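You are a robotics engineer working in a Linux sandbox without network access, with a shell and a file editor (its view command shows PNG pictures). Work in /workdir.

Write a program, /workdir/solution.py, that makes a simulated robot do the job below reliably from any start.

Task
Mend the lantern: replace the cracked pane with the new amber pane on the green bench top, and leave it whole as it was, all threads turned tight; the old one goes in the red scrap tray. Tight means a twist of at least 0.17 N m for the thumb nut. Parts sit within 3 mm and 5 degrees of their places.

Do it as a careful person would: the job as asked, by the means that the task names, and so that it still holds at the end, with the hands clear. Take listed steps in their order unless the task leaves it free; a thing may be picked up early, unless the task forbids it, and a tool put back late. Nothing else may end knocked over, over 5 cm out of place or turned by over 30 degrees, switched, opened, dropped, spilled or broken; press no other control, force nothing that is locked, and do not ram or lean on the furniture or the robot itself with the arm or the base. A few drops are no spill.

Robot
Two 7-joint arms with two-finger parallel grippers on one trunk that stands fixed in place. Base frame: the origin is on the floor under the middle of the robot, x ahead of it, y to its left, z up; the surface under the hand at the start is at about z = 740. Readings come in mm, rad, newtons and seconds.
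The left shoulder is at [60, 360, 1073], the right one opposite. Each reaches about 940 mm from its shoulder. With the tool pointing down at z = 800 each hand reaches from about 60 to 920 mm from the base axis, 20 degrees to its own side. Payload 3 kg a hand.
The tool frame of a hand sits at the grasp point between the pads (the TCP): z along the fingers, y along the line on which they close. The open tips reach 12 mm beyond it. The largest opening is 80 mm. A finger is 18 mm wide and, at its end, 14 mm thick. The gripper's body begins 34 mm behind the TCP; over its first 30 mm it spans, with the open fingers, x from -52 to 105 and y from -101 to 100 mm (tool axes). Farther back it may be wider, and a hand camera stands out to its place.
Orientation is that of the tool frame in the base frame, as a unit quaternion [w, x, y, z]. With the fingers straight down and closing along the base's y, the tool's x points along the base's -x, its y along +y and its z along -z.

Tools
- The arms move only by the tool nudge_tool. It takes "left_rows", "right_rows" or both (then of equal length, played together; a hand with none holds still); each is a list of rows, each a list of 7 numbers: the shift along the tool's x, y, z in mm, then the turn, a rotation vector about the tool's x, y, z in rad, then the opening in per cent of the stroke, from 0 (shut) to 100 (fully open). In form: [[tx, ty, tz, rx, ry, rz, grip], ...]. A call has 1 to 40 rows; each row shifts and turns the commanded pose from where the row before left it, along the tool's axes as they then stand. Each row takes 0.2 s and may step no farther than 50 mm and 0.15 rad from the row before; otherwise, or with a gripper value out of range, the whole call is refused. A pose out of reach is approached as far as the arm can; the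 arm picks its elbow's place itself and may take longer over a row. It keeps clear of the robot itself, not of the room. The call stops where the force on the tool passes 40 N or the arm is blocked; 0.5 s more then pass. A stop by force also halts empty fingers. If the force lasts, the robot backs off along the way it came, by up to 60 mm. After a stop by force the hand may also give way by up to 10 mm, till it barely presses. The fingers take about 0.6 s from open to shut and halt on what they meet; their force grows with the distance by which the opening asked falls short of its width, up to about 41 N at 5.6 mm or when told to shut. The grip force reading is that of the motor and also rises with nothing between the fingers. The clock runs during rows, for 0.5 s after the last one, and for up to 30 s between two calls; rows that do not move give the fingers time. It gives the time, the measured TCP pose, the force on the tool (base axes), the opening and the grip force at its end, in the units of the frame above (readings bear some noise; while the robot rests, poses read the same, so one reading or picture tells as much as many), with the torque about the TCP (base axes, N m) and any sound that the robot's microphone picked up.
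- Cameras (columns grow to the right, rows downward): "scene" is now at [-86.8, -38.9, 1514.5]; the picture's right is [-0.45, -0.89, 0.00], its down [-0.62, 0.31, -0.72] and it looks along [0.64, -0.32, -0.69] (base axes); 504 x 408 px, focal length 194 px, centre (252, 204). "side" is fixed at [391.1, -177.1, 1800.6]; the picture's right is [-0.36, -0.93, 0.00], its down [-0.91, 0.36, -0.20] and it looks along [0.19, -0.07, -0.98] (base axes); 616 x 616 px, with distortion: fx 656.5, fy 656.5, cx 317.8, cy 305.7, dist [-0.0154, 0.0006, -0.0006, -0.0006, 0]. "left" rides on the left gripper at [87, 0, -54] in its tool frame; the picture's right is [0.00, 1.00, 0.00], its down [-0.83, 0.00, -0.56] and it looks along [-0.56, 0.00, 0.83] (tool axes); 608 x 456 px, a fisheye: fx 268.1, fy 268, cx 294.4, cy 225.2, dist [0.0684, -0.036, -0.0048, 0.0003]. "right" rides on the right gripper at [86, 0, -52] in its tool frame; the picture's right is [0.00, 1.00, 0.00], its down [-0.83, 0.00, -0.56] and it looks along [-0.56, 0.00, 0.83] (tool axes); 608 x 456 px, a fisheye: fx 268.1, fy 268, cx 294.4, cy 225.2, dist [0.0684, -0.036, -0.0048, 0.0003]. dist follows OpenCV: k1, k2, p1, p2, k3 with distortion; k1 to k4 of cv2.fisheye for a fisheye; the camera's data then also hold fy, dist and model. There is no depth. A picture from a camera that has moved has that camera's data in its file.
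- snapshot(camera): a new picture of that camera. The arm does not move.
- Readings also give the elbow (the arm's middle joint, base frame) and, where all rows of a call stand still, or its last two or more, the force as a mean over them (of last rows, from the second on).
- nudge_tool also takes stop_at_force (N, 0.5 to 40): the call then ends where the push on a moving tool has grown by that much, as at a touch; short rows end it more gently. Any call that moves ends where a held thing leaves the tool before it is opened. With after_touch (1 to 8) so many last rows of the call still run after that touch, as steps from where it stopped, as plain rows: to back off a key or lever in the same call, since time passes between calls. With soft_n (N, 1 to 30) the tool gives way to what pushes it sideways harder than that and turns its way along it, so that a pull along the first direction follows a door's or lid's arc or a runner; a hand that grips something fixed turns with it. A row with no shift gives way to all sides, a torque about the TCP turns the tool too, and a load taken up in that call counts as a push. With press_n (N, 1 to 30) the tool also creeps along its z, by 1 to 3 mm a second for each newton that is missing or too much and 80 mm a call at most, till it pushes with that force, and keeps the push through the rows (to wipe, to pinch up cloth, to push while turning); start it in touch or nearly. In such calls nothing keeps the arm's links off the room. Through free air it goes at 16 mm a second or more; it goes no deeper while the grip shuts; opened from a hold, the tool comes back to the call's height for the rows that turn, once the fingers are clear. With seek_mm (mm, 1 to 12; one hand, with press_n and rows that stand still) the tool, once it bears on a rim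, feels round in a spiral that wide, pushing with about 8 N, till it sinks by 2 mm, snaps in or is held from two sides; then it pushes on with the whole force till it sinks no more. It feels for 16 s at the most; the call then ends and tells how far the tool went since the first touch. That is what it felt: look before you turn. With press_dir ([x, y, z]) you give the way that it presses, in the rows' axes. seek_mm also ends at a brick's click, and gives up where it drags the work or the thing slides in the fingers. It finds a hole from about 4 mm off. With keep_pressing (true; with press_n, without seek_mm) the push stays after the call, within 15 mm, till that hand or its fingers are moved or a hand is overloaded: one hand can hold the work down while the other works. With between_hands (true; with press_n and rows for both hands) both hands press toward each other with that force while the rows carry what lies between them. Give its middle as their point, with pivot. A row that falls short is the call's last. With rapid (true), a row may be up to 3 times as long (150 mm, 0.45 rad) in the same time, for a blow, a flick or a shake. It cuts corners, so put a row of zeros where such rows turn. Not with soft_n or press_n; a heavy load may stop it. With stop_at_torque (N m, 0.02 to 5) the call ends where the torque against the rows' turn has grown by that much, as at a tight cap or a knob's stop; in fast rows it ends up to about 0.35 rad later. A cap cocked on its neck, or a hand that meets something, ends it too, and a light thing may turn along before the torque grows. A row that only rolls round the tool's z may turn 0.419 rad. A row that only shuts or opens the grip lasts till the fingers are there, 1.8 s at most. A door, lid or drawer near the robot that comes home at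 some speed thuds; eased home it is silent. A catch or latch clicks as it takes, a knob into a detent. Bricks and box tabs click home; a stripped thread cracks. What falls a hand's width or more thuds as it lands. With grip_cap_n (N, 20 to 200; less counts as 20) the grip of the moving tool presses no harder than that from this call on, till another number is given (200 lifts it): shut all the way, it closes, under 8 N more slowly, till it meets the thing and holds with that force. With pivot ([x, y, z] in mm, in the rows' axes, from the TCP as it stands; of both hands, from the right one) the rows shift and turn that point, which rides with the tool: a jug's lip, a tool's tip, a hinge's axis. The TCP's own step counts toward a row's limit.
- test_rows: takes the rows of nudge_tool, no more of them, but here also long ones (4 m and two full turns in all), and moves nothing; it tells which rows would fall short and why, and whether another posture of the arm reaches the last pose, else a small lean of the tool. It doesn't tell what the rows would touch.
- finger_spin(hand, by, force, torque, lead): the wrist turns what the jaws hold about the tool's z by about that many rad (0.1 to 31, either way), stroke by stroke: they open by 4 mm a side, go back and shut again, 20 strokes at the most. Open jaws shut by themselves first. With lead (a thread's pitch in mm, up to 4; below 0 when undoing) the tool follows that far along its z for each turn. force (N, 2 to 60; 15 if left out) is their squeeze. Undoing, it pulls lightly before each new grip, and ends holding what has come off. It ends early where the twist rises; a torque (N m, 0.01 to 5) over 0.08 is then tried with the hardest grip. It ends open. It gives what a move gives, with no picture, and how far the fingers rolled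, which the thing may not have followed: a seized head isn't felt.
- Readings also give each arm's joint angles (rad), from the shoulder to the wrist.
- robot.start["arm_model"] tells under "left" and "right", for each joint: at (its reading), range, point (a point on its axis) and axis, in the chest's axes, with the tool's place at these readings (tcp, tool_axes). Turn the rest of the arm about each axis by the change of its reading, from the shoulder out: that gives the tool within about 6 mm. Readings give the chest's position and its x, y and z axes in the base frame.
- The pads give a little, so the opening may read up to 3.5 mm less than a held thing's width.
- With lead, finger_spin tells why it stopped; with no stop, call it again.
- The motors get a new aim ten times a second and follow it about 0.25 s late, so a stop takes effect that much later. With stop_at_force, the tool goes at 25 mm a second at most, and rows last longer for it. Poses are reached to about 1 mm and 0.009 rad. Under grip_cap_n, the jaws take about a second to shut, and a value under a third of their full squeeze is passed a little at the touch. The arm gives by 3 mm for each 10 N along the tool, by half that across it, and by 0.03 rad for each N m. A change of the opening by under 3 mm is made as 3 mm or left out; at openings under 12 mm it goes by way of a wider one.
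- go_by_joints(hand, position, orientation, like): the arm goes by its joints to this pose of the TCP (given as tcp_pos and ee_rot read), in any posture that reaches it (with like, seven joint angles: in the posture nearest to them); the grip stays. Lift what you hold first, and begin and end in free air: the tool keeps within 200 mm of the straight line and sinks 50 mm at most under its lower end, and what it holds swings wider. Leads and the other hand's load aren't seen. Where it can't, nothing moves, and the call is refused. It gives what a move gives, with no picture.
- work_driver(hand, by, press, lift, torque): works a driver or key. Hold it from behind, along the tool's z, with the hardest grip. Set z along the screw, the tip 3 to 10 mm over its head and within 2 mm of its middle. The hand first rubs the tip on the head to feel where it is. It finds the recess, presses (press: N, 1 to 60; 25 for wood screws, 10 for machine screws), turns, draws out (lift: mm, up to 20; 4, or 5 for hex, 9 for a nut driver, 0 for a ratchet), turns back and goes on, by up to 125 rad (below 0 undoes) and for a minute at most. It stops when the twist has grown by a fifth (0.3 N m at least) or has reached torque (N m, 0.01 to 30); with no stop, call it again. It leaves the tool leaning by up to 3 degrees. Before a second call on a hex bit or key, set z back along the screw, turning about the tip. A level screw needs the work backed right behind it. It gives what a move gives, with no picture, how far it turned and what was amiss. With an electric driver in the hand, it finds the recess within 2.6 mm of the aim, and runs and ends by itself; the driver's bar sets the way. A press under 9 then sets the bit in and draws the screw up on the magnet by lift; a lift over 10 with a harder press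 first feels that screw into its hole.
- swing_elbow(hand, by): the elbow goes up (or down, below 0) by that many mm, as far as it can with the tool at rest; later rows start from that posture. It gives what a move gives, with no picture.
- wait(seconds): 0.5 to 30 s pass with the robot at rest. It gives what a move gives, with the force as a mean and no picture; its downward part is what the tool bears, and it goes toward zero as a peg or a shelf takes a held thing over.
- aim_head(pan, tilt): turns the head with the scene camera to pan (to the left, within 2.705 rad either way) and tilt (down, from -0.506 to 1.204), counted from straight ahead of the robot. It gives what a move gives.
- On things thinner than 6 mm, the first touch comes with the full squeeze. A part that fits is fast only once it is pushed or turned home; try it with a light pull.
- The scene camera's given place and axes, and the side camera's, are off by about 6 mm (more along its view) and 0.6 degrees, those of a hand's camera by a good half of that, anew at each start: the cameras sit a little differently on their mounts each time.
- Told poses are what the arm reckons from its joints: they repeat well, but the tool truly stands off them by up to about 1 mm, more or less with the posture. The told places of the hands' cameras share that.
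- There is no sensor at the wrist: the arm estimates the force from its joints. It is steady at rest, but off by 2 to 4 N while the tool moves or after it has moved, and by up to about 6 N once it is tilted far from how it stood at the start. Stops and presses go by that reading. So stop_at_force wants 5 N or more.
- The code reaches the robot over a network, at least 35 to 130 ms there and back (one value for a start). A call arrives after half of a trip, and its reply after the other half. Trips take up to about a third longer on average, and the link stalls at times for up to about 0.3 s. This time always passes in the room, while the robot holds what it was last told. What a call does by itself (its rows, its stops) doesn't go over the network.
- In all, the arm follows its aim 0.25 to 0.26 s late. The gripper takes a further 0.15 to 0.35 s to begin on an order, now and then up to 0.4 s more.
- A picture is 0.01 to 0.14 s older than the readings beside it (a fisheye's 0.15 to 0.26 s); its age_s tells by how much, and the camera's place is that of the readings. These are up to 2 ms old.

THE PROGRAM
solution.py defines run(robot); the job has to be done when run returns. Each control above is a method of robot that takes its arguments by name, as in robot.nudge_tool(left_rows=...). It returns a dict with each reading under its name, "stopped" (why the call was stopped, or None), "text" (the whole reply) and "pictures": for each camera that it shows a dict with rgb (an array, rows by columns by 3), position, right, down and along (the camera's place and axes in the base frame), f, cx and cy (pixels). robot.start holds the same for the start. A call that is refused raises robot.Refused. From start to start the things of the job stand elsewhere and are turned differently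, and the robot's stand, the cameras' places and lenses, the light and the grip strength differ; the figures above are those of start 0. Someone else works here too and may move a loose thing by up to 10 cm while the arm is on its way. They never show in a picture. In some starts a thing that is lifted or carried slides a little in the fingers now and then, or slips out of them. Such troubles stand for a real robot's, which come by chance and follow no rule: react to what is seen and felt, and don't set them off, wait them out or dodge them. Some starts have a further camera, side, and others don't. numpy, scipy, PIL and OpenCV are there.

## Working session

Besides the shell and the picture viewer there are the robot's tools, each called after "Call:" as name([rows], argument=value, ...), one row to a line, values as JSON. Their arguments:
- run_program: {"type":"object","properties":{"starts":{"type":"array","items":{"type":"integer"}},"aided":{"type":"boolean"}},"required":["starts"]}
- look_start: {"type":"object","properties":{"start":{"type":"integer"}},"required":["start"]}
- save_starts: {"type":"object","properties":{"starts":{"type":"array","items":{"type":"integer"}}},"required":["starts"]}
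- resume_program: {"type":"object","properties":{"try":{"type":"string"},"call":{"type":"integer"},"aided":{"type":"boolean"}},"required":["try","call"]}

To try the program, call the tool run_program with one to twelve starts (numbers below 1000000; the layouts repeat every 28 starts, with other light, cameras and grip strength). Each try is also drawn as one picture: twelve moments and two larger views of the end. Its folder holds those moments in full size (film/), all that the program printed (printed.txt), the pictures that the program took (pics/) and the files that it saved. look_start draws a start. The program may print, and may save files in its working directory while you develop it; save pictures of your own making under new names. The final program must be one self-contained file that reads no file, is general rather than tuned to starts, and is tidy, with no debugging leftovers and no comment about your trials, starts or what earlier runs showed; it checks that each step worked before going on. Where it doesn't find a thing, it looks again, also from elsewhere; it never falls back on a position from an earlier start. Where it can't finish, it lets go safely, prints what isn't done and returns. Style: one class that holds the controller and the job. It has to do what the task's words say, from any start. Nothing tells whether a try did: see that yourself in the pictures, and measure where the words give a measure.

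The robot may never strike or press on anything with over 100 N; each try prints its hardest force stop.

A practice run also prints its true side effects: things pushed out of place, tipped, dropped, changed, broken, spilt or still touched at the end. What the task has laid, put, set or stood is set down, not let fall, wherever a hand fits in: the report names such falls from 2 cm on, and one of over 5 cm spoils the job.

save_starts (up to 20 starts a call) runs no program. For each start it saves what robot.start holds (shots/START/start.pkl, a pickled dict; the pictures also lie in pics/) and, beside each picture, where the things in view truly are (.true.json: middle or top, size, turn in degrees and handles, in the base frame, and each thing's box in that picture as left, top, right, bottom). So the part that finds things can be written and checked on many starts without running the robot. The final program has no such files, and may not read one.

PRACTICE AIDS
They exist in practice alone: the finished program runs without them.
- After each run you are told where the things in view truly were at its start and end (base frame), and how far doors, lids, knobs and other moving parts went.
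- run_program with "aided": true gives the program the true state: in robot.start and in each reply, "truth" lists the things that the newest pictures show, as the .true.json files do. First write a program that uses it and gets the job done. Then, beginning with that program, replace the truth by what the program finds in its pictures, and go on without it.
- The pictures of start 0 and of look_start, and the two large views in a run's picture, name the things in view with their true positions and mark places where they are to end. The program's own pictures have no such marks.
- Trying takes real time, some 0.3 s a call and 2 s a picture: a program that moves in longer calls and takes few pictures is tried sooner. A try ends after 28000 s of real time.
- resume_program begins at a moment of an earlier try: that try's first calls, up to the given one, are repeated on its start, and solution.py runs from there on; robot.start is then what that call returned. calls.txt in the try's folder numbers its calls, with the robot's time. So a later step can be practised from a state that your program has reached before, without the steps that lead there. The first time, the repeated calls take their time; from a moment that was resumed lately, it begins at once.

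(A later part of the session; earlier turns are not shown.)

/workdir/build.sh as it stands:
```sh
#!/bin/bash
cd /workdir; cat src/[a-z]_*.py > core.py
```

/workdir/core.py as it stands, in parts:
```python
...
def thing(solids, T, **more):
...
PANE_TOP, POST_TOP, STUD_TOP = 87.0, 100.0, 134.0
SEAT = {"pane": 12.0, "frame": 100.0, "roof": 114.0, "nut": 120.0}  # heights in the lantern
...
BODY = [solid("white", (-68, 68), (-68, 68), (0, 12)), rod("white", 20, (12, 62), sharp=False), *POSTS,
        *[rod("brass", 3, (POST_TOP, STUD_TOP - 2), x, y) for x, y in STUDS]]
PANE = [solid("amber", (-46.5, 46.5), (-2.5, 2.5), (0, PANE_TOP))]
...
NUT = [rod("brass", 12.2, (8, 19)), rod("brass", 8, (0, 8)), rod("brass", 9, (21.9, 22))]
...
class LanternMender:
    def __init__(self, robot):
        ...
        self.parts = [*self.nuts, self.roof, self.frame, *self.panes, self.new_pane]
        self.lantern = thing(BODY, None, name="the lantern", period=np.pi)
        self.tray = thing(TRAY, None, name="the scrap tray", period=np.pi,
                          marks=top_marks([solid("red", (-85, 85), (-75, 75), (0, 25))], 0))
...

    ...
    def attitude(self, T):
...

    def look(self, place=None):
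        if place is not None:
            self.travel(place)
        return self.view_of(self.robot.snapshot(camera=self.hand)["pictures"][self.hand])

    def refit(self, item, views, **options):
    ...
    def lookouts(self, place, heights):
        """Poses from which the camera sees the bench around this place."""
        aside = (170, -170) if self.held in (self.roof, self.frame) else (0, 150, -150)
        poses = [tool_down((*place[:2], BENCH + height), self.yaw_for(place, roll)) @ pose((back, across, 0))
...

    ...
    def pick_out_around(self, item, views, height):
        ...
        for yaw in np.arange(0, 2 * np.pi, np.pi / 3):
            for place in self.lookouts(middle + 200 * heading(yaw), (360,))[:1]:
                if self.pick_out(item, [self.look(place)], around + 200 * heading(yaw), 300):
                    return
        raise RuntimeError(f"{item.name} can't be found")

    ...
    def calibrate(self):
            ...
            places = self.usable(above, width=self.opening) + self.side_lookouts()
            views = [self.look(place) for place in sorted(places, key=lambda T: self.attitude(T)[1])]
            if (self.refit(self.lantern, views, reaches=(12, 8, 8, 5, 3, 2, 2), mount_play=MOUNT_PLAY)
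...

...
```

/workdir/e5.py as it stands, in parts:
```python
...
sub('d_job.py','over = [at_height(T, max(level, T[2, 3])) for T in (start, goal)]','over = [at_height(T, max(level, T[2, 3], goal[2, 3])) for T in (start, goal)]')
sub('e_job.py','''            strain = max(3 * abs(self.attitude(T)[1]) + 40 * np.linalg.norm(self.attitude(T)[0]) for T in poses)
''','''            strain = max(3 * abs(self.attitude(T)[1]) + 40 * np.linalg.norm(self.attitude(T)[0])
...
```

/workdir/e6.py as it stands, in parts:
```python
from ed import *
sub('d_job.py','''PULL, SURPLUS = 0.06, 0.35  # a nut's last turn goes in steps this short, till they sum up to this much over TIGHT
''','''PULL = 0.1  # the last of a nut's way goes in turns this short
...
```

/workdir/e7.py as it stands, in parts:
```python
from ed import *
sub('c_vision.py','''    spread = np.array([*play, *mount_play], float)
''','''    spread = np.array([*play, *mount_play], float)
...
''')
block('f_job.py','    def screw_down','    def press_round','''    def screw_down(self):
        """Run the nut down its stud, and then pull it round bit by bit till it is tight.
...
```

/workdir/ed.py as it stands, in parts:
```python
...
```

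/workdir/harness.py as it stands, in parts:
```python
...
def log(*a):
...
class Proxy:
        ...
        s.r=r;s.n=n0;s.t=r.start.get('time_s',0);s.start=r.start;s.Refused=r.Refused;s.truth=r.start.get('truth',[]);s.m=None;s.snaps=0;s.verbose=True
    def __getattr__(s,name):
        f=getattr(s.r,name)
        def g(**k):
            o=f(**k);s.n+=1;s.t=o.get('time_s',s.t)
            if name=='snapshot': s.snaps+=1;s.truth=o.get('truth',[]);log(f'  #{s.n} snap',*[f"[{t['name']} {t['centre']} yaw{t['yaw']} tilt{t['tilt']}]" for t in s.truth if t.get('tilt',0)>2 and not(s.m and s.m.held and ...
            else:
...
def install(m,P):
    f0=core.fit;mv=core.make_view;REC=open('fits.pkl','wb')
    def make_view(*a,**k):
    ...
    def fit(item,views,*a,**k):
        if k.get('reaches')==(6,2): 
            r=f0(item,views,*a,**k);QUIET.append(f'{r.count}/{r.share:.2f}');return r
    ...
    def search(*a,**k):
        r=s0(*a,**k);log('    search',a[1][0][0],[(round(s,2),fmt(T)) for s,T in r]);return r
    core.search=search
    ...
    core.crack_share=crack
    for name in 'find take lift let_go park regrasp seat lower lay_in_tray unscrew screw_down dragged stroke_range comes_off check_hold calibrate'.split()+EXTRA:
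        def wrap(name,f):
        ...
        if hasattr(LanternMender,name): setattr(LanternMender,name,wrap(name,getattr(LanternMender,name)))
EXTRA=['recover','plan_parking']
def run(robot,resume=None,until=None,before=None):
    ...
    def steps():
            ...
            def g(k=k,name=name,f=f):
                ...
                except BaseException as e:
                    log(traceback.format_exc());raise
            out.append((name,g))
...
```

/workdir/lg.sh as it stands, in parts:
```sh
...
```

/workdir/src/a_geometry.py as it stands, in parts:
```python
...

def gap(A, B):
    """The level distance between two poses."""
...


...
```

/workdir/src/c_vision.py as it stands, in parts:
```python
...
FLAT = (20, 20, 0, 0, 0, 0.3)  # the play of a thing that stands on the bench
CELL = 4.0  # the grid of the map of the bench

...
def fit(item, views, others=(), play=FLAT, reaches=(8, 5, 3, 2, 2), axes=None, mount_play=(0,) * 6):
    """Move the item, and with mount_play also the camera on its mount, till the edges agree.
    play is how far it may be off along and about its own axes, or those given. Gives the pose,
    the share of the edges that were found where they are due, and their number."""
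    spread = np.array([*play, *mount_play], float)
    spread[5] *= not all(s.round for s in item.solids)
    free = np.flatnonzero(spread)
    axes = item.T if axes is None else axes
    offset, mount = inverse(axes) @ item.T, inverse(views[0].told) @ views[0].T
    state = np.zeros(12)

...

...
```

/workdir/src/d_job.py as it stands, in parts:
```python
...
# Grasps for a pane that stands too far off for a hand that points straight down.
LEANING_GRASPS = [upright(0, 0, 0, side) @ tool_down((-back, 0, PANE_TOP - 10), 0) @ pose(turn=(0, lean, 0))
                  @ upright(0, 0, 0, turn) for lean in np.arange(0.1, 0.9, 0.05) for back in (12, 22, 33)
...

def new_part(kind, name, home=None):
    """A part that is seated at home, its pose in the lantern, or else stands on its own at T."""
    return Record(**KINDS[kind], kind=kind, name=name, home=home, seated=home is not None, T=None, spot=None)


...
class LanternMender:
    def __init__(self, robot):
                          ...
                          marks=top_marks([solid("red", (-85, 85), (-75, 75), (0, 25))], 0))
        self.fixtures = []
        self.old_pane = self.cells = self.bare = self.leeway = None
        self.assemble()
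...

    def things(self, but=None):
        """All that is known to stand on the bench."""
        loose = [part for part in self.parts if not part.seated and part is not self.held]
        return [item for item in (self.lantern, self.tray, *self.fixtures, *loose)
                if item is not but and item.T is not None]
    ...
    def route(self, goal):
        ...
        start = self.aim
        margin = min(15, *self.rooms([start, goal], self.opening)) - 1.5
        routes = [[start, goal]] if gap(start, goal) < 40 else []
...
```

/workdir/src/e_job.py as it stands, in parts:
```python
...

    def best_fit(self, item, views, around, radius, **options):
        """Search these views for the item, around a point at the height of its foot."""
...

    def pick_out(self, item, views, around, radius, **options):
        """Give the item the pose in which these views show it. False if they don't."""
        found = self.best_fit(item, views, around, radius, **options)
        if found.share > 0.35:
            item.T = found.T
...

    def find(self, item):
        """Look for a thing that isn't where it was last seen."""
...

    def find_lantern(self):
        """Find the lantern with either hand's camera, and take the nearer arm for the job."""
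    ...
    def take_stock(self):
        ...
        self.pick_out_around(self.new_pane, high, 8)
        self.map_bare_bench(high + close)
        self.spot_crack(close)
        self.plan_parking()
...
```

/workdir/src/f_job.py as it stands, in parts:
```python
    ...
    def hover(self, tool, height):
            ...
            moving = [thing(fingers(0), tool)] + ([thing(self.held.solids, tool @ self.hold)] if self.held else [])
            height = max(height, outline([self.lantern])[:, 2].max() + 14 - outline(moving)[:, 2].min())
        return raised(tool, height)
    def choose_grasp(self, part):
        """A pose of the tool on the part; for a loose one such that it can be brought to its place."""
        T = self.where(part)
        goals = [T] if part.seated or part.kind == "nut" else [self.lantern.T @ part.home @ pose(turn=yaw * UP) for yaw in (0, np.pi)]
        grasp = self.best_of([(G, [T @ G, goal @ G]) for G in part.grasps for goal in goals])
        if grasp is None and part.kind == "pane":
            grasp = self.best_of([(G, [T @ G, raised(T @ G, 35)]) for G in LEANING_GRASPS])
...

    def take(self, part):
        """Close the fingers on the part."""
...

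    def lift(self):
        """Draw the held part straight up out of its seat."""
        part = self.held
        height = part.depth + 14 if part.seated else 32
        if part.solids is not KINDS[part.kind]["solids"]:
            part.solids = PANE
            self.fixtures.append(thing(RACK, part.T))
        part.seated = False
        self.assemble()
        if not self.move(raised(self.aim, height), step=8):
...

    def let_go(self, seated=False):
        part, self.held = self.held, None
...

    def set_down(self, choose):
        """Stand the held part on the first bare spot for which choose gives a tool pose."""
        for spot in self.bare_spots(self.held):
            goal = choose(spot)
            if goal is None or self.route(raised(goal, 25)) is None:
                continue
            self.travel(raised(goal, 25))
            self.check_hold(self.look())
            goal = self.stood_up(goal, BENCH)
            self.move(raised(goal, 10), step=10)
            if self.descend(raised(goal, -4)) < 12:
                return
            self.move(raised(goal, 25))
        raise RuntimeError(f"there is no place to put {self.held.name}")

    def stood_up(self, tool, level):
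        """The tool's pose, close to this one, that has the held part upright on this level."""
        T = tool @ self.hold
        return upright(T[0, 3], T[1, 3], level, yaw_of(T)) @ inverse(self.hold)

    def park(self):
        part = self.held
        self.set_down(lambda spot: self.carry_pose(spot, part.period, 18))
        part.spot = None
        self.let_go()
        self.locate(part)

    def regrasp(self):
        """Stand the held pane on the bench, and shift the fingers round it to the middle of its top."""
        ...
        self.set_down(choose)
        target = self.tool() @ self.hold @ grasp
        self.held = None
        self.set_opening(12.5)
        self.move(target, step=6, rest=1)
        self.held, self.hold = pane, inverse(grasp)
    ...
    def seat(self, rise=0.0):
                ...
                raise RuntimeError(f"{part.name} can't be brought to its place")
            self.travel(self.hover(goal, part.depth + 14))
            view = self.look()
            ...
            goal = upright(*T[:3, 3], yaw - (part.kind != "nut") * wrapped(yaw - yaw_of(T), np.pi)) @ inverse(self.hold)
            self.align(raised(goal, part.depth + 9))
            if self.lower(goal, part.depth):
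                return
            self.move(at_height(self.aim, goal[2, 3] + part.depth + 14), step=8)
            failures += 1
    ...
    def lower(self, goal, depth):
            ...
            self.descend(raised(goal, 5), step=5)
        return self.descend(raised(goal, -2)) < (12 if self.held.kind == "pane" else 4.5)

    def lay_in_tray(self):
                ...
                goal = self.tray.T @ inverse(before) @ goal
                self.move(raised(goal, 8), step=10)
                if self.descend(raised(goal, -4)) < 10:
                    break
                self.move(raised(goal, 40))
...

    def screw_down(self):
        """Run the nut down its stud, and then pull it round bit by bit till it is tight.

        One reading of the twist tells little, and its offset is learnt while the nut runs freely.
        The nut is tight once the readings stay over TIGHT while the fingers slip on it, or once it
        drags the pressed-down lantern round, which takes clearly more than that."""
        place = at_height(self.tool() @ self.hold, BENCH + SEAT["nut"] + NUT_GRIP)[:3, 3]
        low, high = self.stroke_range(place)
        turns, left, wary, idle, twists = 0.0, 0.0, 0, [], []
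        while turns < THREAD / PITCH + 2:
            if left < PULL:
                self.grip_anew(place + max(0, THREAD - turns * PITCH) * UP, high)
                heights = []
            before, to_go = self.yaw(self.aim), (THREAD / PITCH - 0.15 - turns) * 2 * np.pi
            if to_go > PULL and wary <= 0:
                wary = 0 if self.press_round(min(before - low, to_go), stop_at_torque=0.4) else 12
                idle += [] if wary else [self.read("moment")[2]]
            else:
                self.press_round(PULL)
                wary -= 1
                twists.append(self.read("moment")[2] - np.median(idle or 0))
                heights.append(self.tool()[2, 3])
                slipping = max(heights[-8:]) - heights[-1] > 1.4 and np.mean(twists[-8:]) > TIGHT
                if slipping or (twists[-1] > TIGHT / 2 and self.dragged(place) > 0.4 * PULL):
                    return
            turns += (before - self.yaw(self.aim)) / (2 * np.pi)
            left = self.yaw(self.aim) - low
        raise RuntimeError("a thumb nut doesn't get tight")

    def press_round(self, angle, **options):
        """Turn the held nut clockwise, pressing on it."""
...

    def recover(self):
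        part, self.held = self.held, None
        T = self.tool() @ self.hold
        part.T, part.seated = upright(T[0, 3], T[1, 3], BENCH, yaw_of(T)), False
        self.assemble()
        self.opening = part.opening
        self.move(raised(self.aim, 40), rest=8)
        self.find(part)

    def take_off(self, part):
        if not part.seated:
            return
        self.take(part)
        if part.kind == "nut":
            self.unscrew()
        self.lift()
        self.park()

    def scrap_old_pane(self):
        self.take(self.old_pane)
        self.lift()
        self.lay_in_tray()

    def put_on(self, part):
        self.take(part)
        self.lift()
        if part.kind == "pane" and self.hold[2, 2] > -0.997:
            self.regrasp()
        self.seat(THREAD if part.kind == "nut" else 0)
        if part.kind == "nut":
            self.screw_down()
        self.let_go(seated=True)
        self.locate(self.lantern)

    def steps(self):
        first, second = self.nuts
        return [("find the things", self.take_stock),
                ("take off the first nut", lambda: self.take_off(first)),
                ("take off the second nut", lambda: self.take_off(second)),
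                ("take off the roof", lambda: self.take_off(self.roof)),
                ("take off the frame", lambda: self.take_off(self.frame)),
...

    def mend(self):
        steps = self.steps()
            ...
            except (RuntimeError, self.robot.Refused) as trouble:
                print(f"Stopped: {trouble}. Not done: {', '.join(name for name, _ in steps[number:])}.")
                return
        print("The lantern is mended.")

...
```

```bash
cd /workdir && W=200 ./lg.sh 034_start25 3 4; ls runs/034_start13/pics | tail -n 4; ls runs/034_start13/pics | wc -l
```

```text
== step 3 take off the roof call 97 t 258 real 239 cpu 20
 > take the roof
  #98 [262] 14  p[425.5, -255.2, 931.3] F[0.4, -0.1, 0.7] Mz0.02 w50.4 q7 -0.405
  #99 snap
    fit white lantern 1v share 0.75 n343 (425.9,-254.6,740.0 40.0) moved[0.8 0.8 0. ] err[0.94 0.41 0.  ] -0.0
  #100 [263] 2  p[426.0, -255.4, 921.5] F[0.2, 0.9, 0.3] Mz0.1 w50.4 q7 -0.393
  #101 [264] 2  p[426.6, -254.9, 922.5] F[-0.1, 0.8, 0.2] Mz0.03 w50.4 q7 -0.394
  #102 [265] 2  p[426.2, -254.5, 922.0] F[-0.6, 0.5, 0.2] Mz-0.01 w50.4 q7 -0.393
  #103 [266] 6 SF p[426.2, -254.6, 896.1] F[-0.7, 0.7, 2.0] Mz0.1 w50.4 q7 -0.4
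  #104 [268] 1  p[426.2, -254.6, 896.1] F[-1.3, 0.8, 2.5] Mz0.14 w26.9 q7 -0.398
 > lift
  #105 [270] 5  p[425.8, -254.7, 930.2] F[0.5, 0.9, 0.2] Mz-0.06 w0.0 q7 -0.393 row 5: the held thing left the tool
    name=='dragged' or log(f' > {name}',*[getattr(x,'name','') for x in a]);r=f(self,*a,**k)
    raise Slipped(f"{self.held.name} slipped out of the fingers")
core.Slipped: the roof slipped out of the fingers
 > recover
  #106 [273] 10  p[425.5, -254.6, 970.0] F[0.2, 0.4, 0.8] Mz-0.09 w50.0 q7 -0.389
 > find the roof
  #107 [275] 7  p[397.1, -262.8, 1000.0] F[0.4, 1.2, 0.8] Mz0.01 w50.0 q7 -0.005
  #108 snap
    search black [(0.35, '(418.2,-252.3,740.0 40.6)'), (0.33, '(593.2,-424.8,740.0 yaw57.8 tilt0.0)'), (0.33, '(570.7,-424.8,740.0 yaw34.9 tilt0.0)')]
    fit roof 1v share 0.91 n80 (420.8,-254.9,740.0 39.9) moved[ 2.61 -2.63  0.  ] err[  -4.19    0.11 -114.  ] -0.1
    fit roof 1v share 0.04 n8 (586.2,-426.7,740.0 59.4) moved[-7.04 -1.95  0.  ] err[ 161.16 -171.71 -114.  ] 19.4
    fit roof 1v share 0.03 n7 (570.5,-431.1,740.0 37.1) moved[-0.24 -6.31  0.  ] err[ 145.45 -176.06 -114.  ] -2.9
== step 3 take off the roof call 108 t 275 real 250 cpu 21
434_left.json
434_left.png
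439_left.json
439_left.png
164
```

```bash
cd /workdir && cat > mv.py <<'EOF'
import sys,glob,pickle,numpy as np
sys.path.insert(0,'/workdir')
import core
def recs(f):
    with open(f,'rb') as h:
        while True:
            try: yield pickle.load(h)
            except Exception: return
seen=set()
for f in sorted(glob.glob('/workdir/runs/0[2-9]*/fits.pkl')):
    if f.split('/')[-2][:3]<sys.argv[1]: continue
    last={}
    for r in recs(f):
        n=r['views'][-1]['n']
        for name in ('white lantern','red scrap tray','leaflet','lantern frame','lantern roof'):
            T=[t for t in r['truth'] if t['name']==name and 'centre' in t]
            if not T: continue
            t=T[0];c=np.array(t['centre'])
            if name in last and abs(c[2]-last[name][0][2])<1 and np.linalg.norm(c-last[name][0])>20 and (name in('white lantern','red scrap tray','leaflet') or c[2]<770):
                key=(f.split('_start')[1],name)
                if key not in seen: seen.add(key);print(f.split('/')[-2],name,'call',last[name][2],n,c-last[name][0],round(t['yaw']-last[name][1]))
            last[name]=(c,t['yaw'],n)
EOF
python mv.py 020; grep -l "> find " runs/03[34]*/log.txt; grep -c "> recover" runs/03[34]*/log.txt | grep -v ":0"
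```

```text
027_start3 lantern frame call 163 165 [ 22. -21.   0.] 0
029_start3 white lantern call 207 267 [-26. 148.   0.] 91
030_start20 white lantern call 149 155 [-57.  70.   0.] -23
032_start20 lantern roof call 180 182 [-15.  70.   0.] 1
033_start2 lantern frame call 163 165 [-71.  25.   0.] 5
034_start17 lantern roof call 226 228 [-69.  36.   0.] 0
runs/034_start19/log.txt
runs/034_start25/log.txt
runs/034_start19/log.txt:1
runs/034_start25/log.txt:1
```

```bash
cd /workdir && n=$(grep -n "> recover" runs/034_start19/log.txt | cut -d: -f1); grep "^==" runs/034_start19/log.txt | cut -c1-50 | tr '\n' ';'; sed -n "$((n-22)),$((n+8))p" runs/034_start19/log.txt | grep -v '^  File\|^    [a-z_. =]*(\|^ *[~^]*$\|^Traceback\|^    try' | cut -c1-210; n=$(grep -n "> recover" runs/034_start19/log.txt | cut -d: -f1);  head -n $n runs/034_start19/log.txt | grep "^  #" | tail -n 4 | cut -c1-200
```

```text
== step 0 find the things call 0 t 0 real 0 cpu 0;== step 1 take off the first nut call 29 t 45 real;== step 2 take off the second nut call 63 t 148 re;== step 3 take off the roof call 97 t 242 real 257;== step 4 take off the frame call 111 t 265 real 2;== step 4 take off the frame call 122 t 290 real 2;== step 5 put the cracked pane in the tray call 12;== step 6 put in the new pane call 142 t 322 real ;== step 7 put on the frame call 167 t 366 real 348;== step 8 put on the roof call 184 t 394 real 371 ;== step 9 screw on the first nut call 200 t 419 re;== step 10 screw on the second nut call 267 t 535 ;== step 11 draw back call 339 t 659 real 698 cpu 3;== end call 340 t 663 real 700 cpu 33;    name=='dragged' or log(f' > {name}',*[getattr(x,'name','') for x in a]);r=f(self,*a,**k)
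    raise Slipped(f"{self.held.name} slipped out of the fingers")
core.Slipped: the frame slipped out of the fingers
 > recover
  #120 [285] 10  p[760.0, -14.4, 817.8] F[-1.0, 0.4, -0.9] Mz-0.02 w42.1 q7 1.223
 > find the frame
  #121 [290] 20  p[666.2, 21.1, 1000.4] F[-1.8, 0.3, 0.9] Mz-0.07 w42.1 q7 0.03
  #122 snap
    search wood [(0.71, '(794.3,-49.2,740.0 yaw136.0 tilt0.0)'), (0.34, '(866.8,-119.2,740.0 yaw136.0 tilt0.0)'), (0.32, '(761.8,-19.2,740.0 yaw136.0 tilt0.0)')]
    fit frame 1v share 0.87 n364 (796.0,-51.5,740.0 yaw134.9 tilt0.0) moved[ 1.68 -2.24  0.  ] err[0.02 1.51 0.  ] -0.1 tilt0
== step 4 take off the frame call 122 t 290 real 289 cpu 16
== step 5 put the cracked pane in the tray call 122 t 290 real 289 cpu 16
  #116 [274] 6 {'stop_at_force': 6} p[487.5, 382.0, 854.4] F[-3.1, -1.0, 0.2] Mz-0.04 w41.7 q7 0.508
  #117 [275] 1  p[487.6, 381.9, 854.5] F[-2.5, -0.9, 0.1] Mz-0.06 w23.4 q7 0.506
  #118 [277] 7  p[487.5, 381.7, 902.2] F[-2.0, -0.4, -0.9] Mz-0.03 w23.4 q7 0.599
  #119 [283] 24  p[760.1, -15.0, 778.2] F[-2.0, -0.1, -1.4] Mz-0.19 w0.0 q7 1.23 row 21: the held thing left the tool
```

```bash
cd /workdir && cat > e8.py <<'EOF'
from ed import *
# ---- geometry / vision
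sub('a_geometry.py','''def gap(A, B):''','''def levelled(T):
    return upright(*T[:3, 3], yaw_of(T))


def tilt_of(T):
    return np.arccos(np.clip(T[2, 2], -1, 1))


def gap(A, B):''')
sub('c_vision.py','''CELL = 4.0''','''LOOSE = (10, 10, 8, 0.15, 0.15, 0.3)  # and of one that has fallen
CELL = 4.0''')
sub('c_vision.py','''    play is how far it may be off along and about its own axes, or those given. Gives the pose,''','''    play is how far it may be off along and about level axes, or those given. Gives the pose,''')
sub('c_vision.py','''    spread = np.array([*play, *mount_play], float)
    spread[5] *= not all(s.round for s in item.solids)
    free = np.flatnonzero(spread)
    axes = item.T if axes is None else axes
    offset, mount = inverse(axes) @ item.T, inverse(views[0].told) @ views[0].T
''','''    axes = levelled(item.T) if axes is None else axes
    offset, mount = inverse(axes) @ item.T, inverse(views[0].told) @ views[0].T
    spread = np.array([*play, *mount_play], float)
    if all(s.round for s in item.solids) and abs(offset[2, 2]) > 0.9:
        spread[5] = 0
    free = np.flatnonzero(spread)
''')
# ---- parts
sub('d_job.py','''LEANING_GRASPS =''','''LEANING_GRASPS =''')
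sub('d_job.py','''

def new_part(''','''LEANS = np.arange(-0.75, 0.76, 0.075)
# How a nut can come to rest: on its foot, on its head or on its rim.
NUT_LIES = [np.eye(4), pose((0, 0, 22), (np.pi, 0, 0)),
            *[upright(0, 0, 12, yaw) @ pose((-13, 0, 0), (0, np.pi / 2, 0)) for yaw in np.arange(0, 6.2, np.pi / 6)]]


def new_part(''')
sub('d_job.py','''        self.fixtures = []
        self.old_pane''','''        self.rack, self.fixtures = thing(RACK, None), []
        self.old_pane''')
sub('d_job.py','''(self.lantern, self.tray, *self.fixtures, *loose)''','''(self.lantern, self.tray, self.rack, *self.fixtures, *loose)''')
sub('d_job.py','''margin = min(15, *self.rooms''','''margin = min(20, *self.rooms''')
sub('d_job.py','''    def things(self, but=None):''','''    def parked(self, part):
        return not part.seated and part.T[2, 3] < BENCH + 4 and tilt_of(part.T) < 0.1

    def things(self, but=None):''')
# ---- looking
block('e_job.py','    def best_fit','    def pick_out(','''    def guesses(self, item, views, around, radius):
        """Where these views may show the item upright, around a point at the height of its foot."""
        first = -item.period / 2 + (0 if item.T is None else yaw_of(item.T))
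        places = search(views, item.marks, around, radius, first + np.arange(0, item.period, 0.1), self.things(but=item))
        return [T for score, T in places if score > 0.6 * places[0][0] > 0.12]

    def best_fit(self, item, views, guesses, **options):
        """The best of the fits that begin at these poses, leaving out those onto a twin of the item."""
        others = self.things(but=item)
        twins = [self.where(nut) for nut in self.nuts if nut is not item and nut.solids is item.solids]
        fits = [fit(thing(item.solids, T), views, others, **options) for T in guesses]
        return max((found for found in fits if found.count > 15 and all(gap(found.T, T) > 20 for T in twins)),
                   key=lambda found: found.share * found.count, default=Record(share=0.0, count=0))

''')
sub('e_job.py','''        found = self.best_fit(item, views, around, radius, **options)
''','''        found = self.best_fit(item, views, self.guesses(item, views, around, radius), **options)
''')
block('e_job.py','    def find(self','    def find_lantern','''    def make_out(self, item, views, around, radius):
        """Like pick_out, but a part may have come to rest in any way, on the bench or on the lantern."""
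        foot = np.array([*around[:2], BENCH])
        if item in (self.lantern, self.tray):
            return self.pick_out(item, views, foot, radius)
        seat = self.lantern.T @ item.home
        if item.kind == "pane":
            found = self.best_fit(thing(PANE, None), views, [seat, self.rack.T], play=(3, 1, 0, 0, 0, 0.02))
        else:
            guesses = self.guesses(item, views, foot, radius)
            if np.linalg.norm(around[:2] - self.lantern.T[:2, 3]) < 150:
                for level in seat[2, 3] + np.arange(0, item.depth + 6, 12):
                    guesses += self.guesses(item, views, np.array([*around[:2], level]), min(radius, 130))[:1]
            lies = NUT_LIES if item.kind == "nut" else [np.eye(4)]
            found = self.best_fit(item, views, [T @ lie for T in guesses for lie in lies], play=LOOSE)
        if found.share > 0.45:
            item.T = found.T
            if self.parked(item):
                item.T = at_height(levelled(item.T), BENCH)
        return found.share > 0.45

    def find(self, item):
        """Look for a thing that isn't where it was last seen, from high up and then from close by."""
        last = item.T[:3, 3]
        for place in self.lookouts(last, (260, 360))[::2][:10]:
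            if self.make_out(item, [self.look(place)], last, 330):
                near = self.lookouts(item.T[:3, 3], (outline([item])[:, 2].max() + 100 - BENCH, 260))[:18]
                if self.make_out(item, [self.look(T) for T in near[::max(1, len(near) // 3)][:3]], item.T[:3, 3], 25):
                    return
        raise RuntimeError(f"{item.name} can't be found")

    def locate(self, item, view=None):
        """Fix a thing's pose from where the hand is. True if it was still about where it had been."""
        last, views = item.T, [view or self.look()]
        found = fit(item, views, self.things(but=item))
        if found.share < 0.55 and tilt_of(last) < 0.1:
            elsewhere = self.best_fit(item, views, self.guesses(item, views, last[:3, 3], 120))
            found = max(found, elsewhere, key=lambda other: other.share)
        if found.share < 0.4 or found.count < 25:
            self.find(item)
            return False
        item.T = found.T
        return gap(item.T, last) < 6 and abs(turn_between(item.T, last)[2]) < 0.1

    def check_hold(self, view):
        """See how the part sits in the fingers: as it was grasped, unless it has clearly slid down."""
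        tool, bare = self.tool(), Record(**{**vars(view), "hidden_by": view.hidden_by[:1]})
        part = view.hidden_by[1]
        if self.held.kind == "pane":  # it is seen edge-on, which tells too little
            return
        stiff = self.held.kind != "nut"
        found = fit(part, [bare], self.things(), (1.5, 0.3, 0.5, *np.multiply(stiff, (0.008, 0.01, 0.02))), (5, 3, 2, 2), tool)
        slid = max((fit(thing(part.solids, raised(part.T, -by)), [bare], self.things(),
                        (2, 0.3, 2, *np.multiply(stiff, (0.03, 0.05, 0.02))), (8, 5, 3, 2, 2), tool)
                    for by in (0, 4, 8, 12)), key=lambda other: other.share)
        found = slid if slid.share > found.share + 0.15 else found
        if found.share > 0.35:
            part.T, self.hold = found.T, inverse(tool) @ found.T

    def tray_holds_pane(self):
        """Whether about a pane's worth of the tray's floor is covered."""
        for place in self.lookouts(self.tray.T[:3, 3], (200, 280))[:4]:
            view = self.look(place)
            floor = carry_points(self.tray.T, level_grid(9 * UP, 18, CELL))
            if (plan_view(view, "amber", floor, [self.tray]) > 0).sum() * CELL ** 2 > 0.6 * 93 * PANE_TOP:
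                return True
        return False

''')
sub('e_job.py','''        self.map_bare_bench(high + close)
''','''        self.rack.T, self.lantern.period = self.new_pane.T, np.pi / 2  # no thing is ever turned round far
        self.map_bare_bench(high + close)
''')
# ---- handling
sub('f_job.py','''.max() + 14 - outline(moving)''','''.max() + 20 - outline(moving)''')
sub('f_job.py','''        T = self.where(part)
        goals =''','''        T = self.where(part)
        if part.kind == "nut" and tilt_of(T) > 0.3:
            return self.lying_grasp(part)
        goals =''')
sub('f_job.py','''    def take(self, part):''','''    def lying_grasp(self, nut):
        """A grasp across a nut that has fallen over, with the hand leaning far toward its head."""
        place = at_height(nut.T @ pose((0, 0, 14.5)), outline([nut])[:, 2].min() + 17)[:3, 3]
        yaws = [bearing(nut.T[:3, 2])] if tilt_of(nut.T) < 2.7 else np.arange(0, 6.2, np.pi / 6)
        for lean in LEANS[::-1]:
            poses = [pose(place, lean * heading(yaw + np.pi / 2)) @ tool_down((0, 0, 0), yaw + turn)
                     for yaw in yaws for turn in (0, np.pi)]
            rooms = self.rooms(poses, nut.opening, self.things(but=nut))
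            tool = self.best_of([(T, [T, raised(T, 35)]) for T, room in zip(poses, rooms) if room > 1])
            if tool is not None:
                return inverse(nut.T) @ tool
        raise RuntimeError(f"{nut.name} lies out of reach")

    def take(self, part):''')
block('f_job.py','    def lift(self):','    def let_go','''    def lift(self):
        """Draw the held part straight up, clear of where it stood."""
        part = self.held
        part.solids, part.seated = KINDS[part.kind]["solids"], False
        self.assemble()
        if not self.move(self.hover(self.aim, 36), step=8):
            raise RuntimeError(f"{part.name} is stuck")

''')
block('f_job.py','    def set_down(self','    def park(self','''    def set_down(self, choose):
        """Bring the held part down on the first bare spot for which choose gives a tool pose."""
        tries = 0
        for spot in self.bare_spots(self.held):
            goal = choose(spot)
            if goal is None or self.route(raised(goal, 30)) is None:
                continue
            resting = goal @ self.hold
            self.travel(raised(goal, 30))
            self.check_hold(self.look())
            goal = resting @ inverse(self.hold)
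            self.descend(raised(goal, 8), step=5)
            if self.descend(raised(goal, -4)) < 8 + self.unseen_slide():
                return
            self.move(raised(goal, 30))
            cv2.fillConvexPoly(self.bare, footprint(thing(self.held.solids, resting), self.cells[0, 0]), 0)
            tries += 1
            if tries == 4:
                break
        raise RuntimeError(f"there is no place to put {self.held.name}")

    def unseen_slide(self):
        """How far the held part may hang lower than it is thought to."""
        return 22 if self.held.kind == "pane" else 3

''')
sub('f_job.py','''    def regrasp(self):''','''    def stand_up(self, nut):
        """Set a nut that has fallen over down again, as nearly upright as the hand can lean, till it stands."""
        def choose(spot):
            leaning = sorted((tool_down((0, 0, 0), 0) @ pose(turn=(0, lean, 0)) for lean in LEANS),
                             key=lambda T: tilt_of(T @ self.hold))
            for T in leaning[:8]:
                T = raised(T, -outline([thing(NUT, T @ self.hold)])[:, 2].min())
                poses = [spot @ upright(0, 0, 0, yaw) @ T for yaw in np.arange(0, 6.2, np.pi / 6)]
                tool = self.best_of([(T, [T, raised(T, 35)]) for T in poses])
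                if tool is not None:
                    return tool
            return None

        for _ in range(5):
            if nut.seated or tilt_of(nut.T) < 0.3:
                return
            self.take(nut)
            self.lift()
            self.set_down(choose)
            self.let_go()
            self.find(nut)
        raise RuntimeError(f"{nut.name} can't be stood up")

    def regrasp(self):''')
sub('f_job.py','''        target = self.tool() @ self.hold @ grasp
''','''        target = at_height(self.tool() @ self.hold, BENCH) @ grasp
''')
sub('f_job.py','''self.travel(self.hover(goal, part.depth + 14))''','''self.travel(self.hover(goal, part.depth + 20))''')
sub('f_job.py','''            self.align(raised(goal, part.depth + 9))
''','''            self.align(raised(goal, part.depth + 6 + self.unseen_slide()))
''')
sub('f_job.py','''goal[2, 3] + part.depth + 14), step=8)''','''goal[2, 3] + part.depth + 6 + self.unseen_slide()), step=8)''')
sub('f_job.py','''        return self.descend(raised(goal, -2)) < (12 if self.held.kind == "pane" else 4.5)
''','''        return self.descend(raised(goal, -2)) < 1.5 + self.unseen_slide()
''')
sub('f_job.py','''                self.move(raised(goal, 8), step=10)
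                if self.descend(raised(goal, -4)) < 10:
''','''                self.descend(raised(goal, 8), step=5)
                if self.descend(raised(goal, -4)) < self.unseen_slide():
''')
sub('f_job.py','''        self.held = None
        self.parts.remove(pane)
''','''        self.held = pane.T = None
''')
block('f_job.py','    def screw_down','    def press_round','''    def screw_down(self):
        """Run the nut down its stud, and then pull it round bit by bit till it is tight.

        One reading of the twist tells little, and its offset is learnt while the nut runs freely.
        The nut is tight once two grips have slipped on it with the readings over TIGHT, or once it
        drags the pressed-down lantern round, which takes clearly more than that."""
        place = at_height(self.tool() @ self.hold, BENCH + SEAT["nut"] + NUT_GRIP)[:3, 3]
        low, high = self.stroke_range(place)
        turns, spent, wary, slips, idle, twists = 0.0, True, 0, 0, [], []
        while turns < THREAD / PITCH + 2:
            if spent:
                self.grip_anew(place + max(0, THREAD - turns * PITCH) * UP, high)
            before, to_go = self.yaw(self.aim), (THREAD / PITCH - 0.15 - turns) * 2 * np.pi
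            if to_go > PULL and wary <= 0:
                wary = 0 if self.press_round(min(before - low, to_go), stop_at_torque=0.4) else 12
                idle += [] if wary else [self.read("moment")[2]]
            else:
                self.press_round(PULL)
                wary -= 1
                twists.append(self.read("moment")[2] - np.median(idle or 0))
            sunk = self.tool()[2, 3] < place[2] - 1.8
            slips += sunk and sum(twists[-6:]) > 6 * TIGHT
            if slips == 2 or (sum(twists[-1:]) > TIGHT / 2 and self.dragged(place) > 0.4 * PULL):
                return
            turns += (before - self.yaw(self.aim)) / (2 * np.pi)
            spent = sunk or self.yaw(self.aim) - low < PULL
        raise RuntimeError("a thumb nut doesn't get tight")

''')
block('f_job.py','    def recover(self','    def steps(self','''    def recover(self):
        """Find where the part that has left the fingers has come to rest."""
        part, self.held = self.held, None
        part.T, part.seated = self.tool() @ self.hold, False
        self.assemble()
        self.opening = part.opening
        self.move(self.hover(self.aim, 50), rest=8)
        if part is self.old_pane and gap(part.T, self.tray.T) < 100 and self.tray_holds_pane():
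            part.T = None
            return
        self.find(part)
        if part.kind == "pane":
            part.seated = gap(part.T, self.rack.T) > 20
            part.solids = PANE if part.seated else PANE + RACK
            self.assemble()

    def take_off(self, part):
        if part.kind == "nut":
            self.stand_up(part)
        if not self.parked(part):
            self.take(part)
            if part.kind == "nut" and part.seated:
                self.unscrew()
            self.lift()
            self.park()

    def scrap_old_pane(self):
        if self.old_pane.seated:
            self.take(self.old_pane)
            self.lift()
            self.lay_in_tray()
            if not self.tray_holds_pane():
                raise RuntimeError("the cracked pane can't be seen in the tray")

    def put_on(self, part):
        if part.seated:
            return
        if part.kind == "nut":
            self.stand_up(part)
        self.take(part)
        self.lift()
        if part.kind == "pane" and self.hold[2, 2] > -0.997:
            self.regrasp()
        self.seat(THREAD if part.kind == "nut" else 0)
        if part.kind == "nut":
            self.screw_down()
        self.let_go(seated=True)
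        self.locate(self.lantern)

''')
sub('f_job.py','''    def mend(self):''','''    def give_up(self):
        """Leave the held part where it is borne, on the bench or in the tray, and draw back."""
        try:
            if self.held and (self.held.seated or self.read("contact_force")[2] > 5):
                self.let_go()
            elif self.held:
                self.lay_in_tray() if self.held.kind == "pane" else self.park()
            self.move(self.hover(self.aim, 40), stop_at_force=10)
            self.draw_back()
        except (RuntimeError, self.robot.Refused) as trouble:
            print(f"The arm stays where it is: {trouble}.")

    def mend(self):''')
sub('f_job.py','''steps[number:])}.")
''','''steps[number:])}.")
                self.give_up()
''')
EOF
python e8.py && ./build.sh && python - <<'EOF'
s=open('/workdir/harness.py').read()
s=s.replace("EXTRA=['recover','plan_parking']","EXTRA=['recover','stand_up','give_up','tray_holds_pane']")
s=s.replace("""            if name=='snapshot': s.snaps+=1;s.truth=o.get('truth',[]);log(f'  #{s.n} snap',""","""            if name=='snapshot': s.snaps+=1;s.truth=o.get('truth',[]);s.m and s.m.held and s.heldlog();log(f'  #{s.n} snap',""")
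s=s.replace("""    def __getattr__(s,name):""","""    def heldlog(s):
        m=s.m;T=m.tool()@m.hold;h={'nut':11,'roof':24,'frame':7,'pane':43.5}[m.held.kind];c=carry_points(T,(0,0,h))
        t=min([t for t in s.truth if m.held.kind in t['name']] or [None],key=lambda t:t and np.linalg.norm(np.array(t['centre'])-c))
        if t:
            d=(np.array(t['centre'])-c)
            if np.linalg.norm(d)>3.5: log('    HELD off',d,'tilt',t['tilt'],round(np.degrees(tilt_of(T))))
    def __getattr__(s,name):""")
s=s.replace("    f0=core.fit;","    f0=core.fit;BUSY=[0];")
s=s.replace("""        if k.get('reaches')==(6,2): ""","""        if BUSY[0]:
            return f0(item,views,*a,**k)
        if k.get('reaches')==(6,2): """)
s=s.replace("""    for name in 'find take""","""    b0=LanternMender.best_fit
    def best_fit(self,item,views,guesses,**k):
        BUSY[0]=len(guesses)>3;r=b0(self,item,views,guesses,**k)
        if BUSY[0]: log('    best of',len(guesses),f'{len(views)}v',f'{r.share:.2f}',r.count,r.count and fmt(r.T),r.count and r.T[:3,2],[(t['centre'],t['yaw'],t['tilt']) for t in P.truth if getattr(item,'kind','?') in t['name']])
        BUSY[0]=0;return r
    LanternMender.best_fit=best_fit
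    for name in 'find take""")
s=s.replace("""                    log(traceback.format_exc());raise""","""                    log('EXC',repr(e),*[f.name for f in traceback.extract_tb(e.__traceback__) if f.name not in('g','<lambda>')]);raise""")
s=s.replace("""r=s0(*a,**k);log('    search',a[1][0][0],[(round(s,2),fmt(T)) for s,T in r]);return r""","""r=s0(*a,**k);log('    search',a[1][0][0],*[f'{s:.2f}@{T[0,3]:.0f},{T[1,3]:.0f},{T[2,3]:.0f}/{np.degrees(yaw_of(T)):.0f}' for s,T in r]);return r""")
open('/workdir/harness.py','w').write(s)
EOF
python -c "import core"; grep -n "stood_up\|pane = self.held" src/*.py
```

```text
src/f_job.py:159:        pane = self.held
src/f_job.py:216:        pane = self.held
```

```bash
cd /workdir && cat > e9.py <<'EOF'
from ed import *
sub('d_job.py','thing(BODY, None, name=','thing(BODY, None, kind="lantern", name=')
sub('d_job.py','thing(TRAY, None, name=','thing(TRAY, None, kind="tray", name=')
sub('e_job.py','if item in (self.lantern, self.tray):','if item.kind not in KINDS:')
sub('e_job.py','if self.held in (self.roof, self.frame) else','if self.held and self.held.kind in ("roof", "frame") else')
sub('e_job.py','''            found = self.best_fit(thing(PANE, None), views, [seat, self.rack.T], play=(3, 1, 0, 0, 0, 0.02))
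''','''            guesses = [seat, self.rack.T] if item is self.new_pane else [seat]
            found = self.best_fit(item, views, guesses, play=(3, 2, 0, 0, 0, 0.03))
''')
sub('e_job.py','''    def look(self, place=None):
        if place is not None:
            self.travel(place)
        return self.view_of(self.robot.snapshot(camera=self.hand)["pictures"][self.hand])
''','''    def look(self):
        return self.view_of(self.robot.snapshot(camera=self.hand)["pictures"][self.hand])

    def tour(self, places):
        """The views from those of the places to which there is a way, one by one."""
        for place in places:
            if self.route(place):
                self.travel(place)
                yield self.look()
''')
sub('e_job.py','''        for place in self.lookouts(last, (260, 360))[::2][:10]:
            if self.make_out(item, [self.look(place)], last, 330):
                near = self.lookouts(item.T[:3, 3], (outline([item])[:, 2].max() + 100 - BENCH, 260))[:18]
                if self.make_out(item, [self.look(T) for T in near[::max(1, len(near) // 3)][:3]], item.T[:3, 3], 25):
                    return
''','''        for view in self.tour(self.lookouts(last, (260, 360))[::2][:10]):
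            if self.make_out(item, [view], last, 330):
                near = self.lookouts(item.T[:3, 3], (outline([item])[:, 2].max() + 100 - BENCH, 260))[:18]
                views = list(self.tour(near[::max(1, len(near) // 3)][:3]))
                if self.make_out(item, views or [view], item.T[:3, 3], 25):
                    return
''')
sub('e_job.py','''        for place in self.lookouts(self.tray.T[:3, 3], (200, 280))[:4]:
            view = self.look(place)
            floor = carry_points(self.tray.T, level_grid(9 * UP, 18, CELL))
            if (plan_view(view, "amber", floor, [self.tray]) > 0).sum() * CELL ** 2 > 0.6 * 93 * PANE_TOP:
                return True
        return False
''','''        floor = carry_points(self.tray.T, level_grid(9 * UP, 18, CELL))
        return any((plan_view(view, "amber", floor, [self.tray]) > 0).sum() * CELL ** 2 > 0.6 * 93 * PANE_TOP
                   for view in self.tour(self.lookouts(self.tray.T[:3, 3], (200, 280))[:4]))
''')
sub('e_job.py','''            for place in self.lookouts(middle + 200 * heading(yaw), (360,))[:1]:
                if self.pick_out(item, [self.look(place)], around + 200 * heading(yaw), 300):
''','''            for view in self.tour(self.lookouts(middle + 200 * heading(yaw), (360,))[:1]):
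                if self.pick_out(item, [view], around + 200 * heading(yaw), 300):
''')
sub('e_job.py','''[self.look(place) for place in sorted(places, key=lambda T: self.attitude(T)[1])]''','''list(self.tour(sorted(places, key=lambda T: self.attitude(T)[1])))''')
EOF
python e9.py && ./build.sh && python -c "import core" && grep -n "self.look([a-zA-Z]" core.py; ls runs/034_start6/film; python - <<'EOF'
import cv2,glob,numpy as np
ims=[]
for s in (6,8,11,14):
    f=sorted(glob.glob(f'/workdir/runs/034_start{s}/film/*'))[-1];im=cv2.imread(f);ims.append(cv2.resize(im,(480,int(480*im.shape[0]/im.shape[1]))))
cv2.imwrite('/workdir/my/m.png',np.vstack([np.hstack(ims[:2]),np.hstack(ims[2:])]))
EOF
```

```text
00_0s.png
01_25s.png
02_61s.png
03_92s.png
04_122s.png
05_151s.png
06_208s.png
07_260s.png
08_326s.png
09_406s.png
10_537s.png
11_662s.png
```

View /workdir/my/m.png

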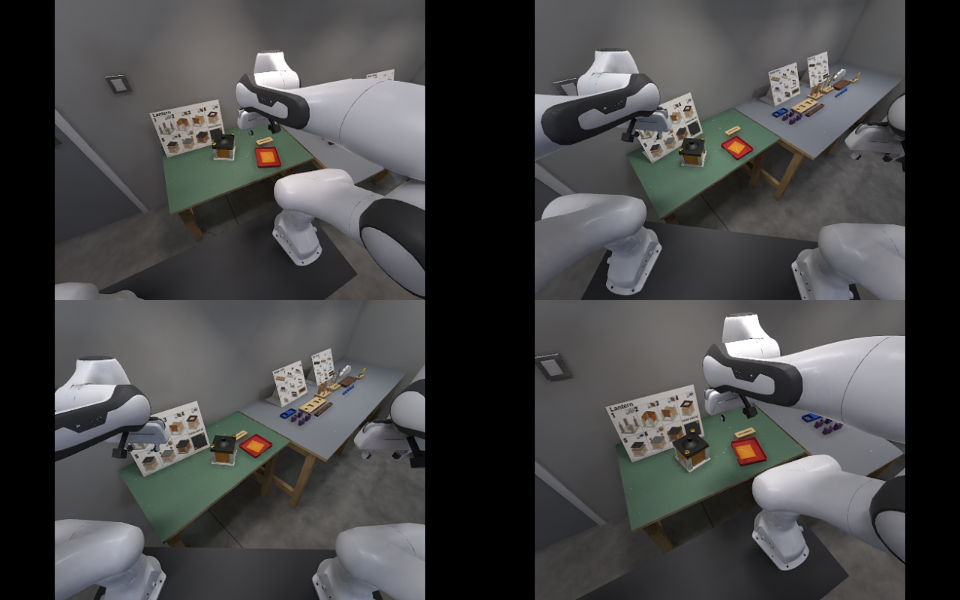

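```bash
cd /workdir && cat fits.py | head -30; cat > t24.py <<'EOF'
from t15 import *
import glob,json
from PIL import Image
for s in (6,8,11,14,16,17,19,21):
    run=f'034_start{s}';m=restore(run,7);best=None
    n0=pickle.load(open(f'runs/{run}/ck6.pkl','rb'))['n']
    for f in sorted(glob.glob(f'runs/{run}/pics/*_{m.hand}.json')):
        d=json.load(open(f));d['rgb']=np.array(Image.open(f[:-4]+'png').convert('RGB'))
        for k in('right','down','along','position'): d[k]=np.array(d[k])
        v=make_view(d,m.mount);px=project(v,carry_points(m.tray.T,[[0,0,9]]))
        if in_picture(v,px,40).all() and len(glob.glob(f'runs/{run}/pics/*'))and int(f.split('/')[-1][:3])>=n0-2:
            floor=carry_points(m.tray.T,level_grid(9*UP,18,CELL));rgb=sample(v.rgb,project(v,floor[14:23,14:23])).reshape(-1,3)+8
            a=(plan_view(v,'amber',floor,[m.tray])>0).sum()*16/93/87
            if best is None or a>best[0]: best=(round(a,2),f[-14:],np.percentile(np.log(rgb[:,0]/rgb[:,1]),[10,90]).round(2),np.percentile(np.log(rgb[:,2]/rgb[:,1]),[10,90]).round(2),np.median(rgb,0)-8)
    print(s,best)
EOF
python t24.py
```

```text
from dv import *
import json,glob
from PIL import Image
def records(run):
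    f=open(f'/workdir/runs/{run}/fits.pkl','rb');R=[]
    while True:
        try: R.append(pickle.load(f))
        except EOFError: break
    for r in R:
        r['run']=run;s=r['item'].solids
        r['kind']={0:'?',1:'roof',2:'frame',3:'lantern',4:'pane',5:'nut',6:'tray'}[s[0].material]
    return R
def files(run):
    return sorted([f for f in glob.glob(f'/workdir/runs/{run}/pics/*.png') if not f.split('/')[-1].startswith('000')],key=lambda f:int(f.split('/')[-1].split('_')[0]))
def picture(run,k):
    f=files(run)[k-1];j=json.load(open(f[:-4]+'.json'));j['rgb']=np.array(Image.open(f).convert('RGB'));return j
def views(r): return [make_view(picture(r['run'],v['k']),v['mount'],v['hidden_by']) for v in r['views']]
def others(r): return r['a'][0] if r['a'] else r['k'].get('others',())
6 (np.float64(1.09), '356_right.json', array([0.25, 0.38]), array([-0.76, -0.37]), array([208.825, 146.168,  78.895], dtype=float32))
8 (np.float64(1.01), '/252_left.json', array([0.3, 0.4]), array([-0.93, -0.47]), array([240.768, 165.841,  84.677], dtype=float32))
11 (np.float64(1.28), '/208_left.json', array([0.58, 0.61]), array([-1.73, -1.47]), array([85.588, 43.333,  2.252], dtype=float32))
14 (np.float64(0.98), '384_right.json', array([0.26, 0.41]), array([-1.18, -0.43]), array([220.948, 149.801,  63.719], dtype=float32))
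16 (np.float64(0.98), '368_right.json', array([0.23, 0.45]), array([-1.16, -0.27]), array([204.558, 133.652,  51.962], dtype=float32))
17 (np.float64(1.04), '/229_left.json', array([0.26, 0.42]), array([-0.95, -0.35]), array([225.334, 149.656,  70.386], dtype=float32))
19 (np.float64(1.07), '/246_left.json', array([0.29, 0.39]), array([-1.12, -0.49]), array([221.217, 153.007,  69.666], dtype=float32))
21 (np.float64(1.01), '225_right.json', array([0.29, 0.42]), array([-0.94, -0.38]), array([219.979, 148.924,  76.747], dtype=float32))
```

```bash
cd /workdir && sed -i 's/> 0.6 \* 93 \* PANE_TOP/> 0.4 * 93 * PANE_TOP/; s/"""Whether about a pane.s worth of the tray.s floor is covered."""/"""Whether a good part of a pane shows on the floor of the tray."""/' src/e_job.py && ./build.sh && cat > sm.py <<'EOF'
"""summary of anomalies in runs"""
import sys,glob,re
for f in sorted(glob.glob(f'/workdir/runs/{sys.argv[1]}_*/log.txt'),key=lambda f:int(f.split('start')[1].split('/')[0])):
    out=[];step=None;n=0;stops=0
    for l in open(f):
        if l.startswith('== step'): step=l.split()[2]
        m=re.match(r'  #(\d+)',l)
        if m: n=m.group(1)
        if l.startswith('EXC'): out.append(f'{step}#{n}:'+l[4:70].strip().replace('RuntimeError',''))
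        elif 'HELD off' in l: out.append(f'{step}#{n}:'+re.sub(r' +',' ',l.strip()[5:]))
        elif l.startswith(' > find'): out.append(f'{step}#{n}:find')
        elif 'seek_mm' in l: out.append(f'{step}#{n}:seek')
        elif '< lower False' in l: out.append(f'{step}#{n}:lowerF')
        elif '< comes_off False' in l: out.append(f'{step}#{n}:stuck')
        elif '< tray_holds_pane False' in l: out.append(f'{step}#{n}:trayF')
        m=re.search(r'stops so far: (\d+), the hardest at (\d+)',l)
        if m and int(m.group(1))>stops: stops=int(m.group(1));out.append(f'{step}#{n}:STOP{m.group(2)}')
        m=re.search(r'F\[(.*?)\]',l)
        if m and 'press_n' not in l and max(abs(float(x)) for x in m.group(1).split(','))>14: out.append(f'{step}#{n}:F{m.group(1)}')
    print(f.split('/')[-2][4:],' | '.join(out[:int(sys.argv[2]) if len(sys.argv)>2 else 9]),len(out) if len(out)>9 else '')
EOF
```

```text
(no output)
```

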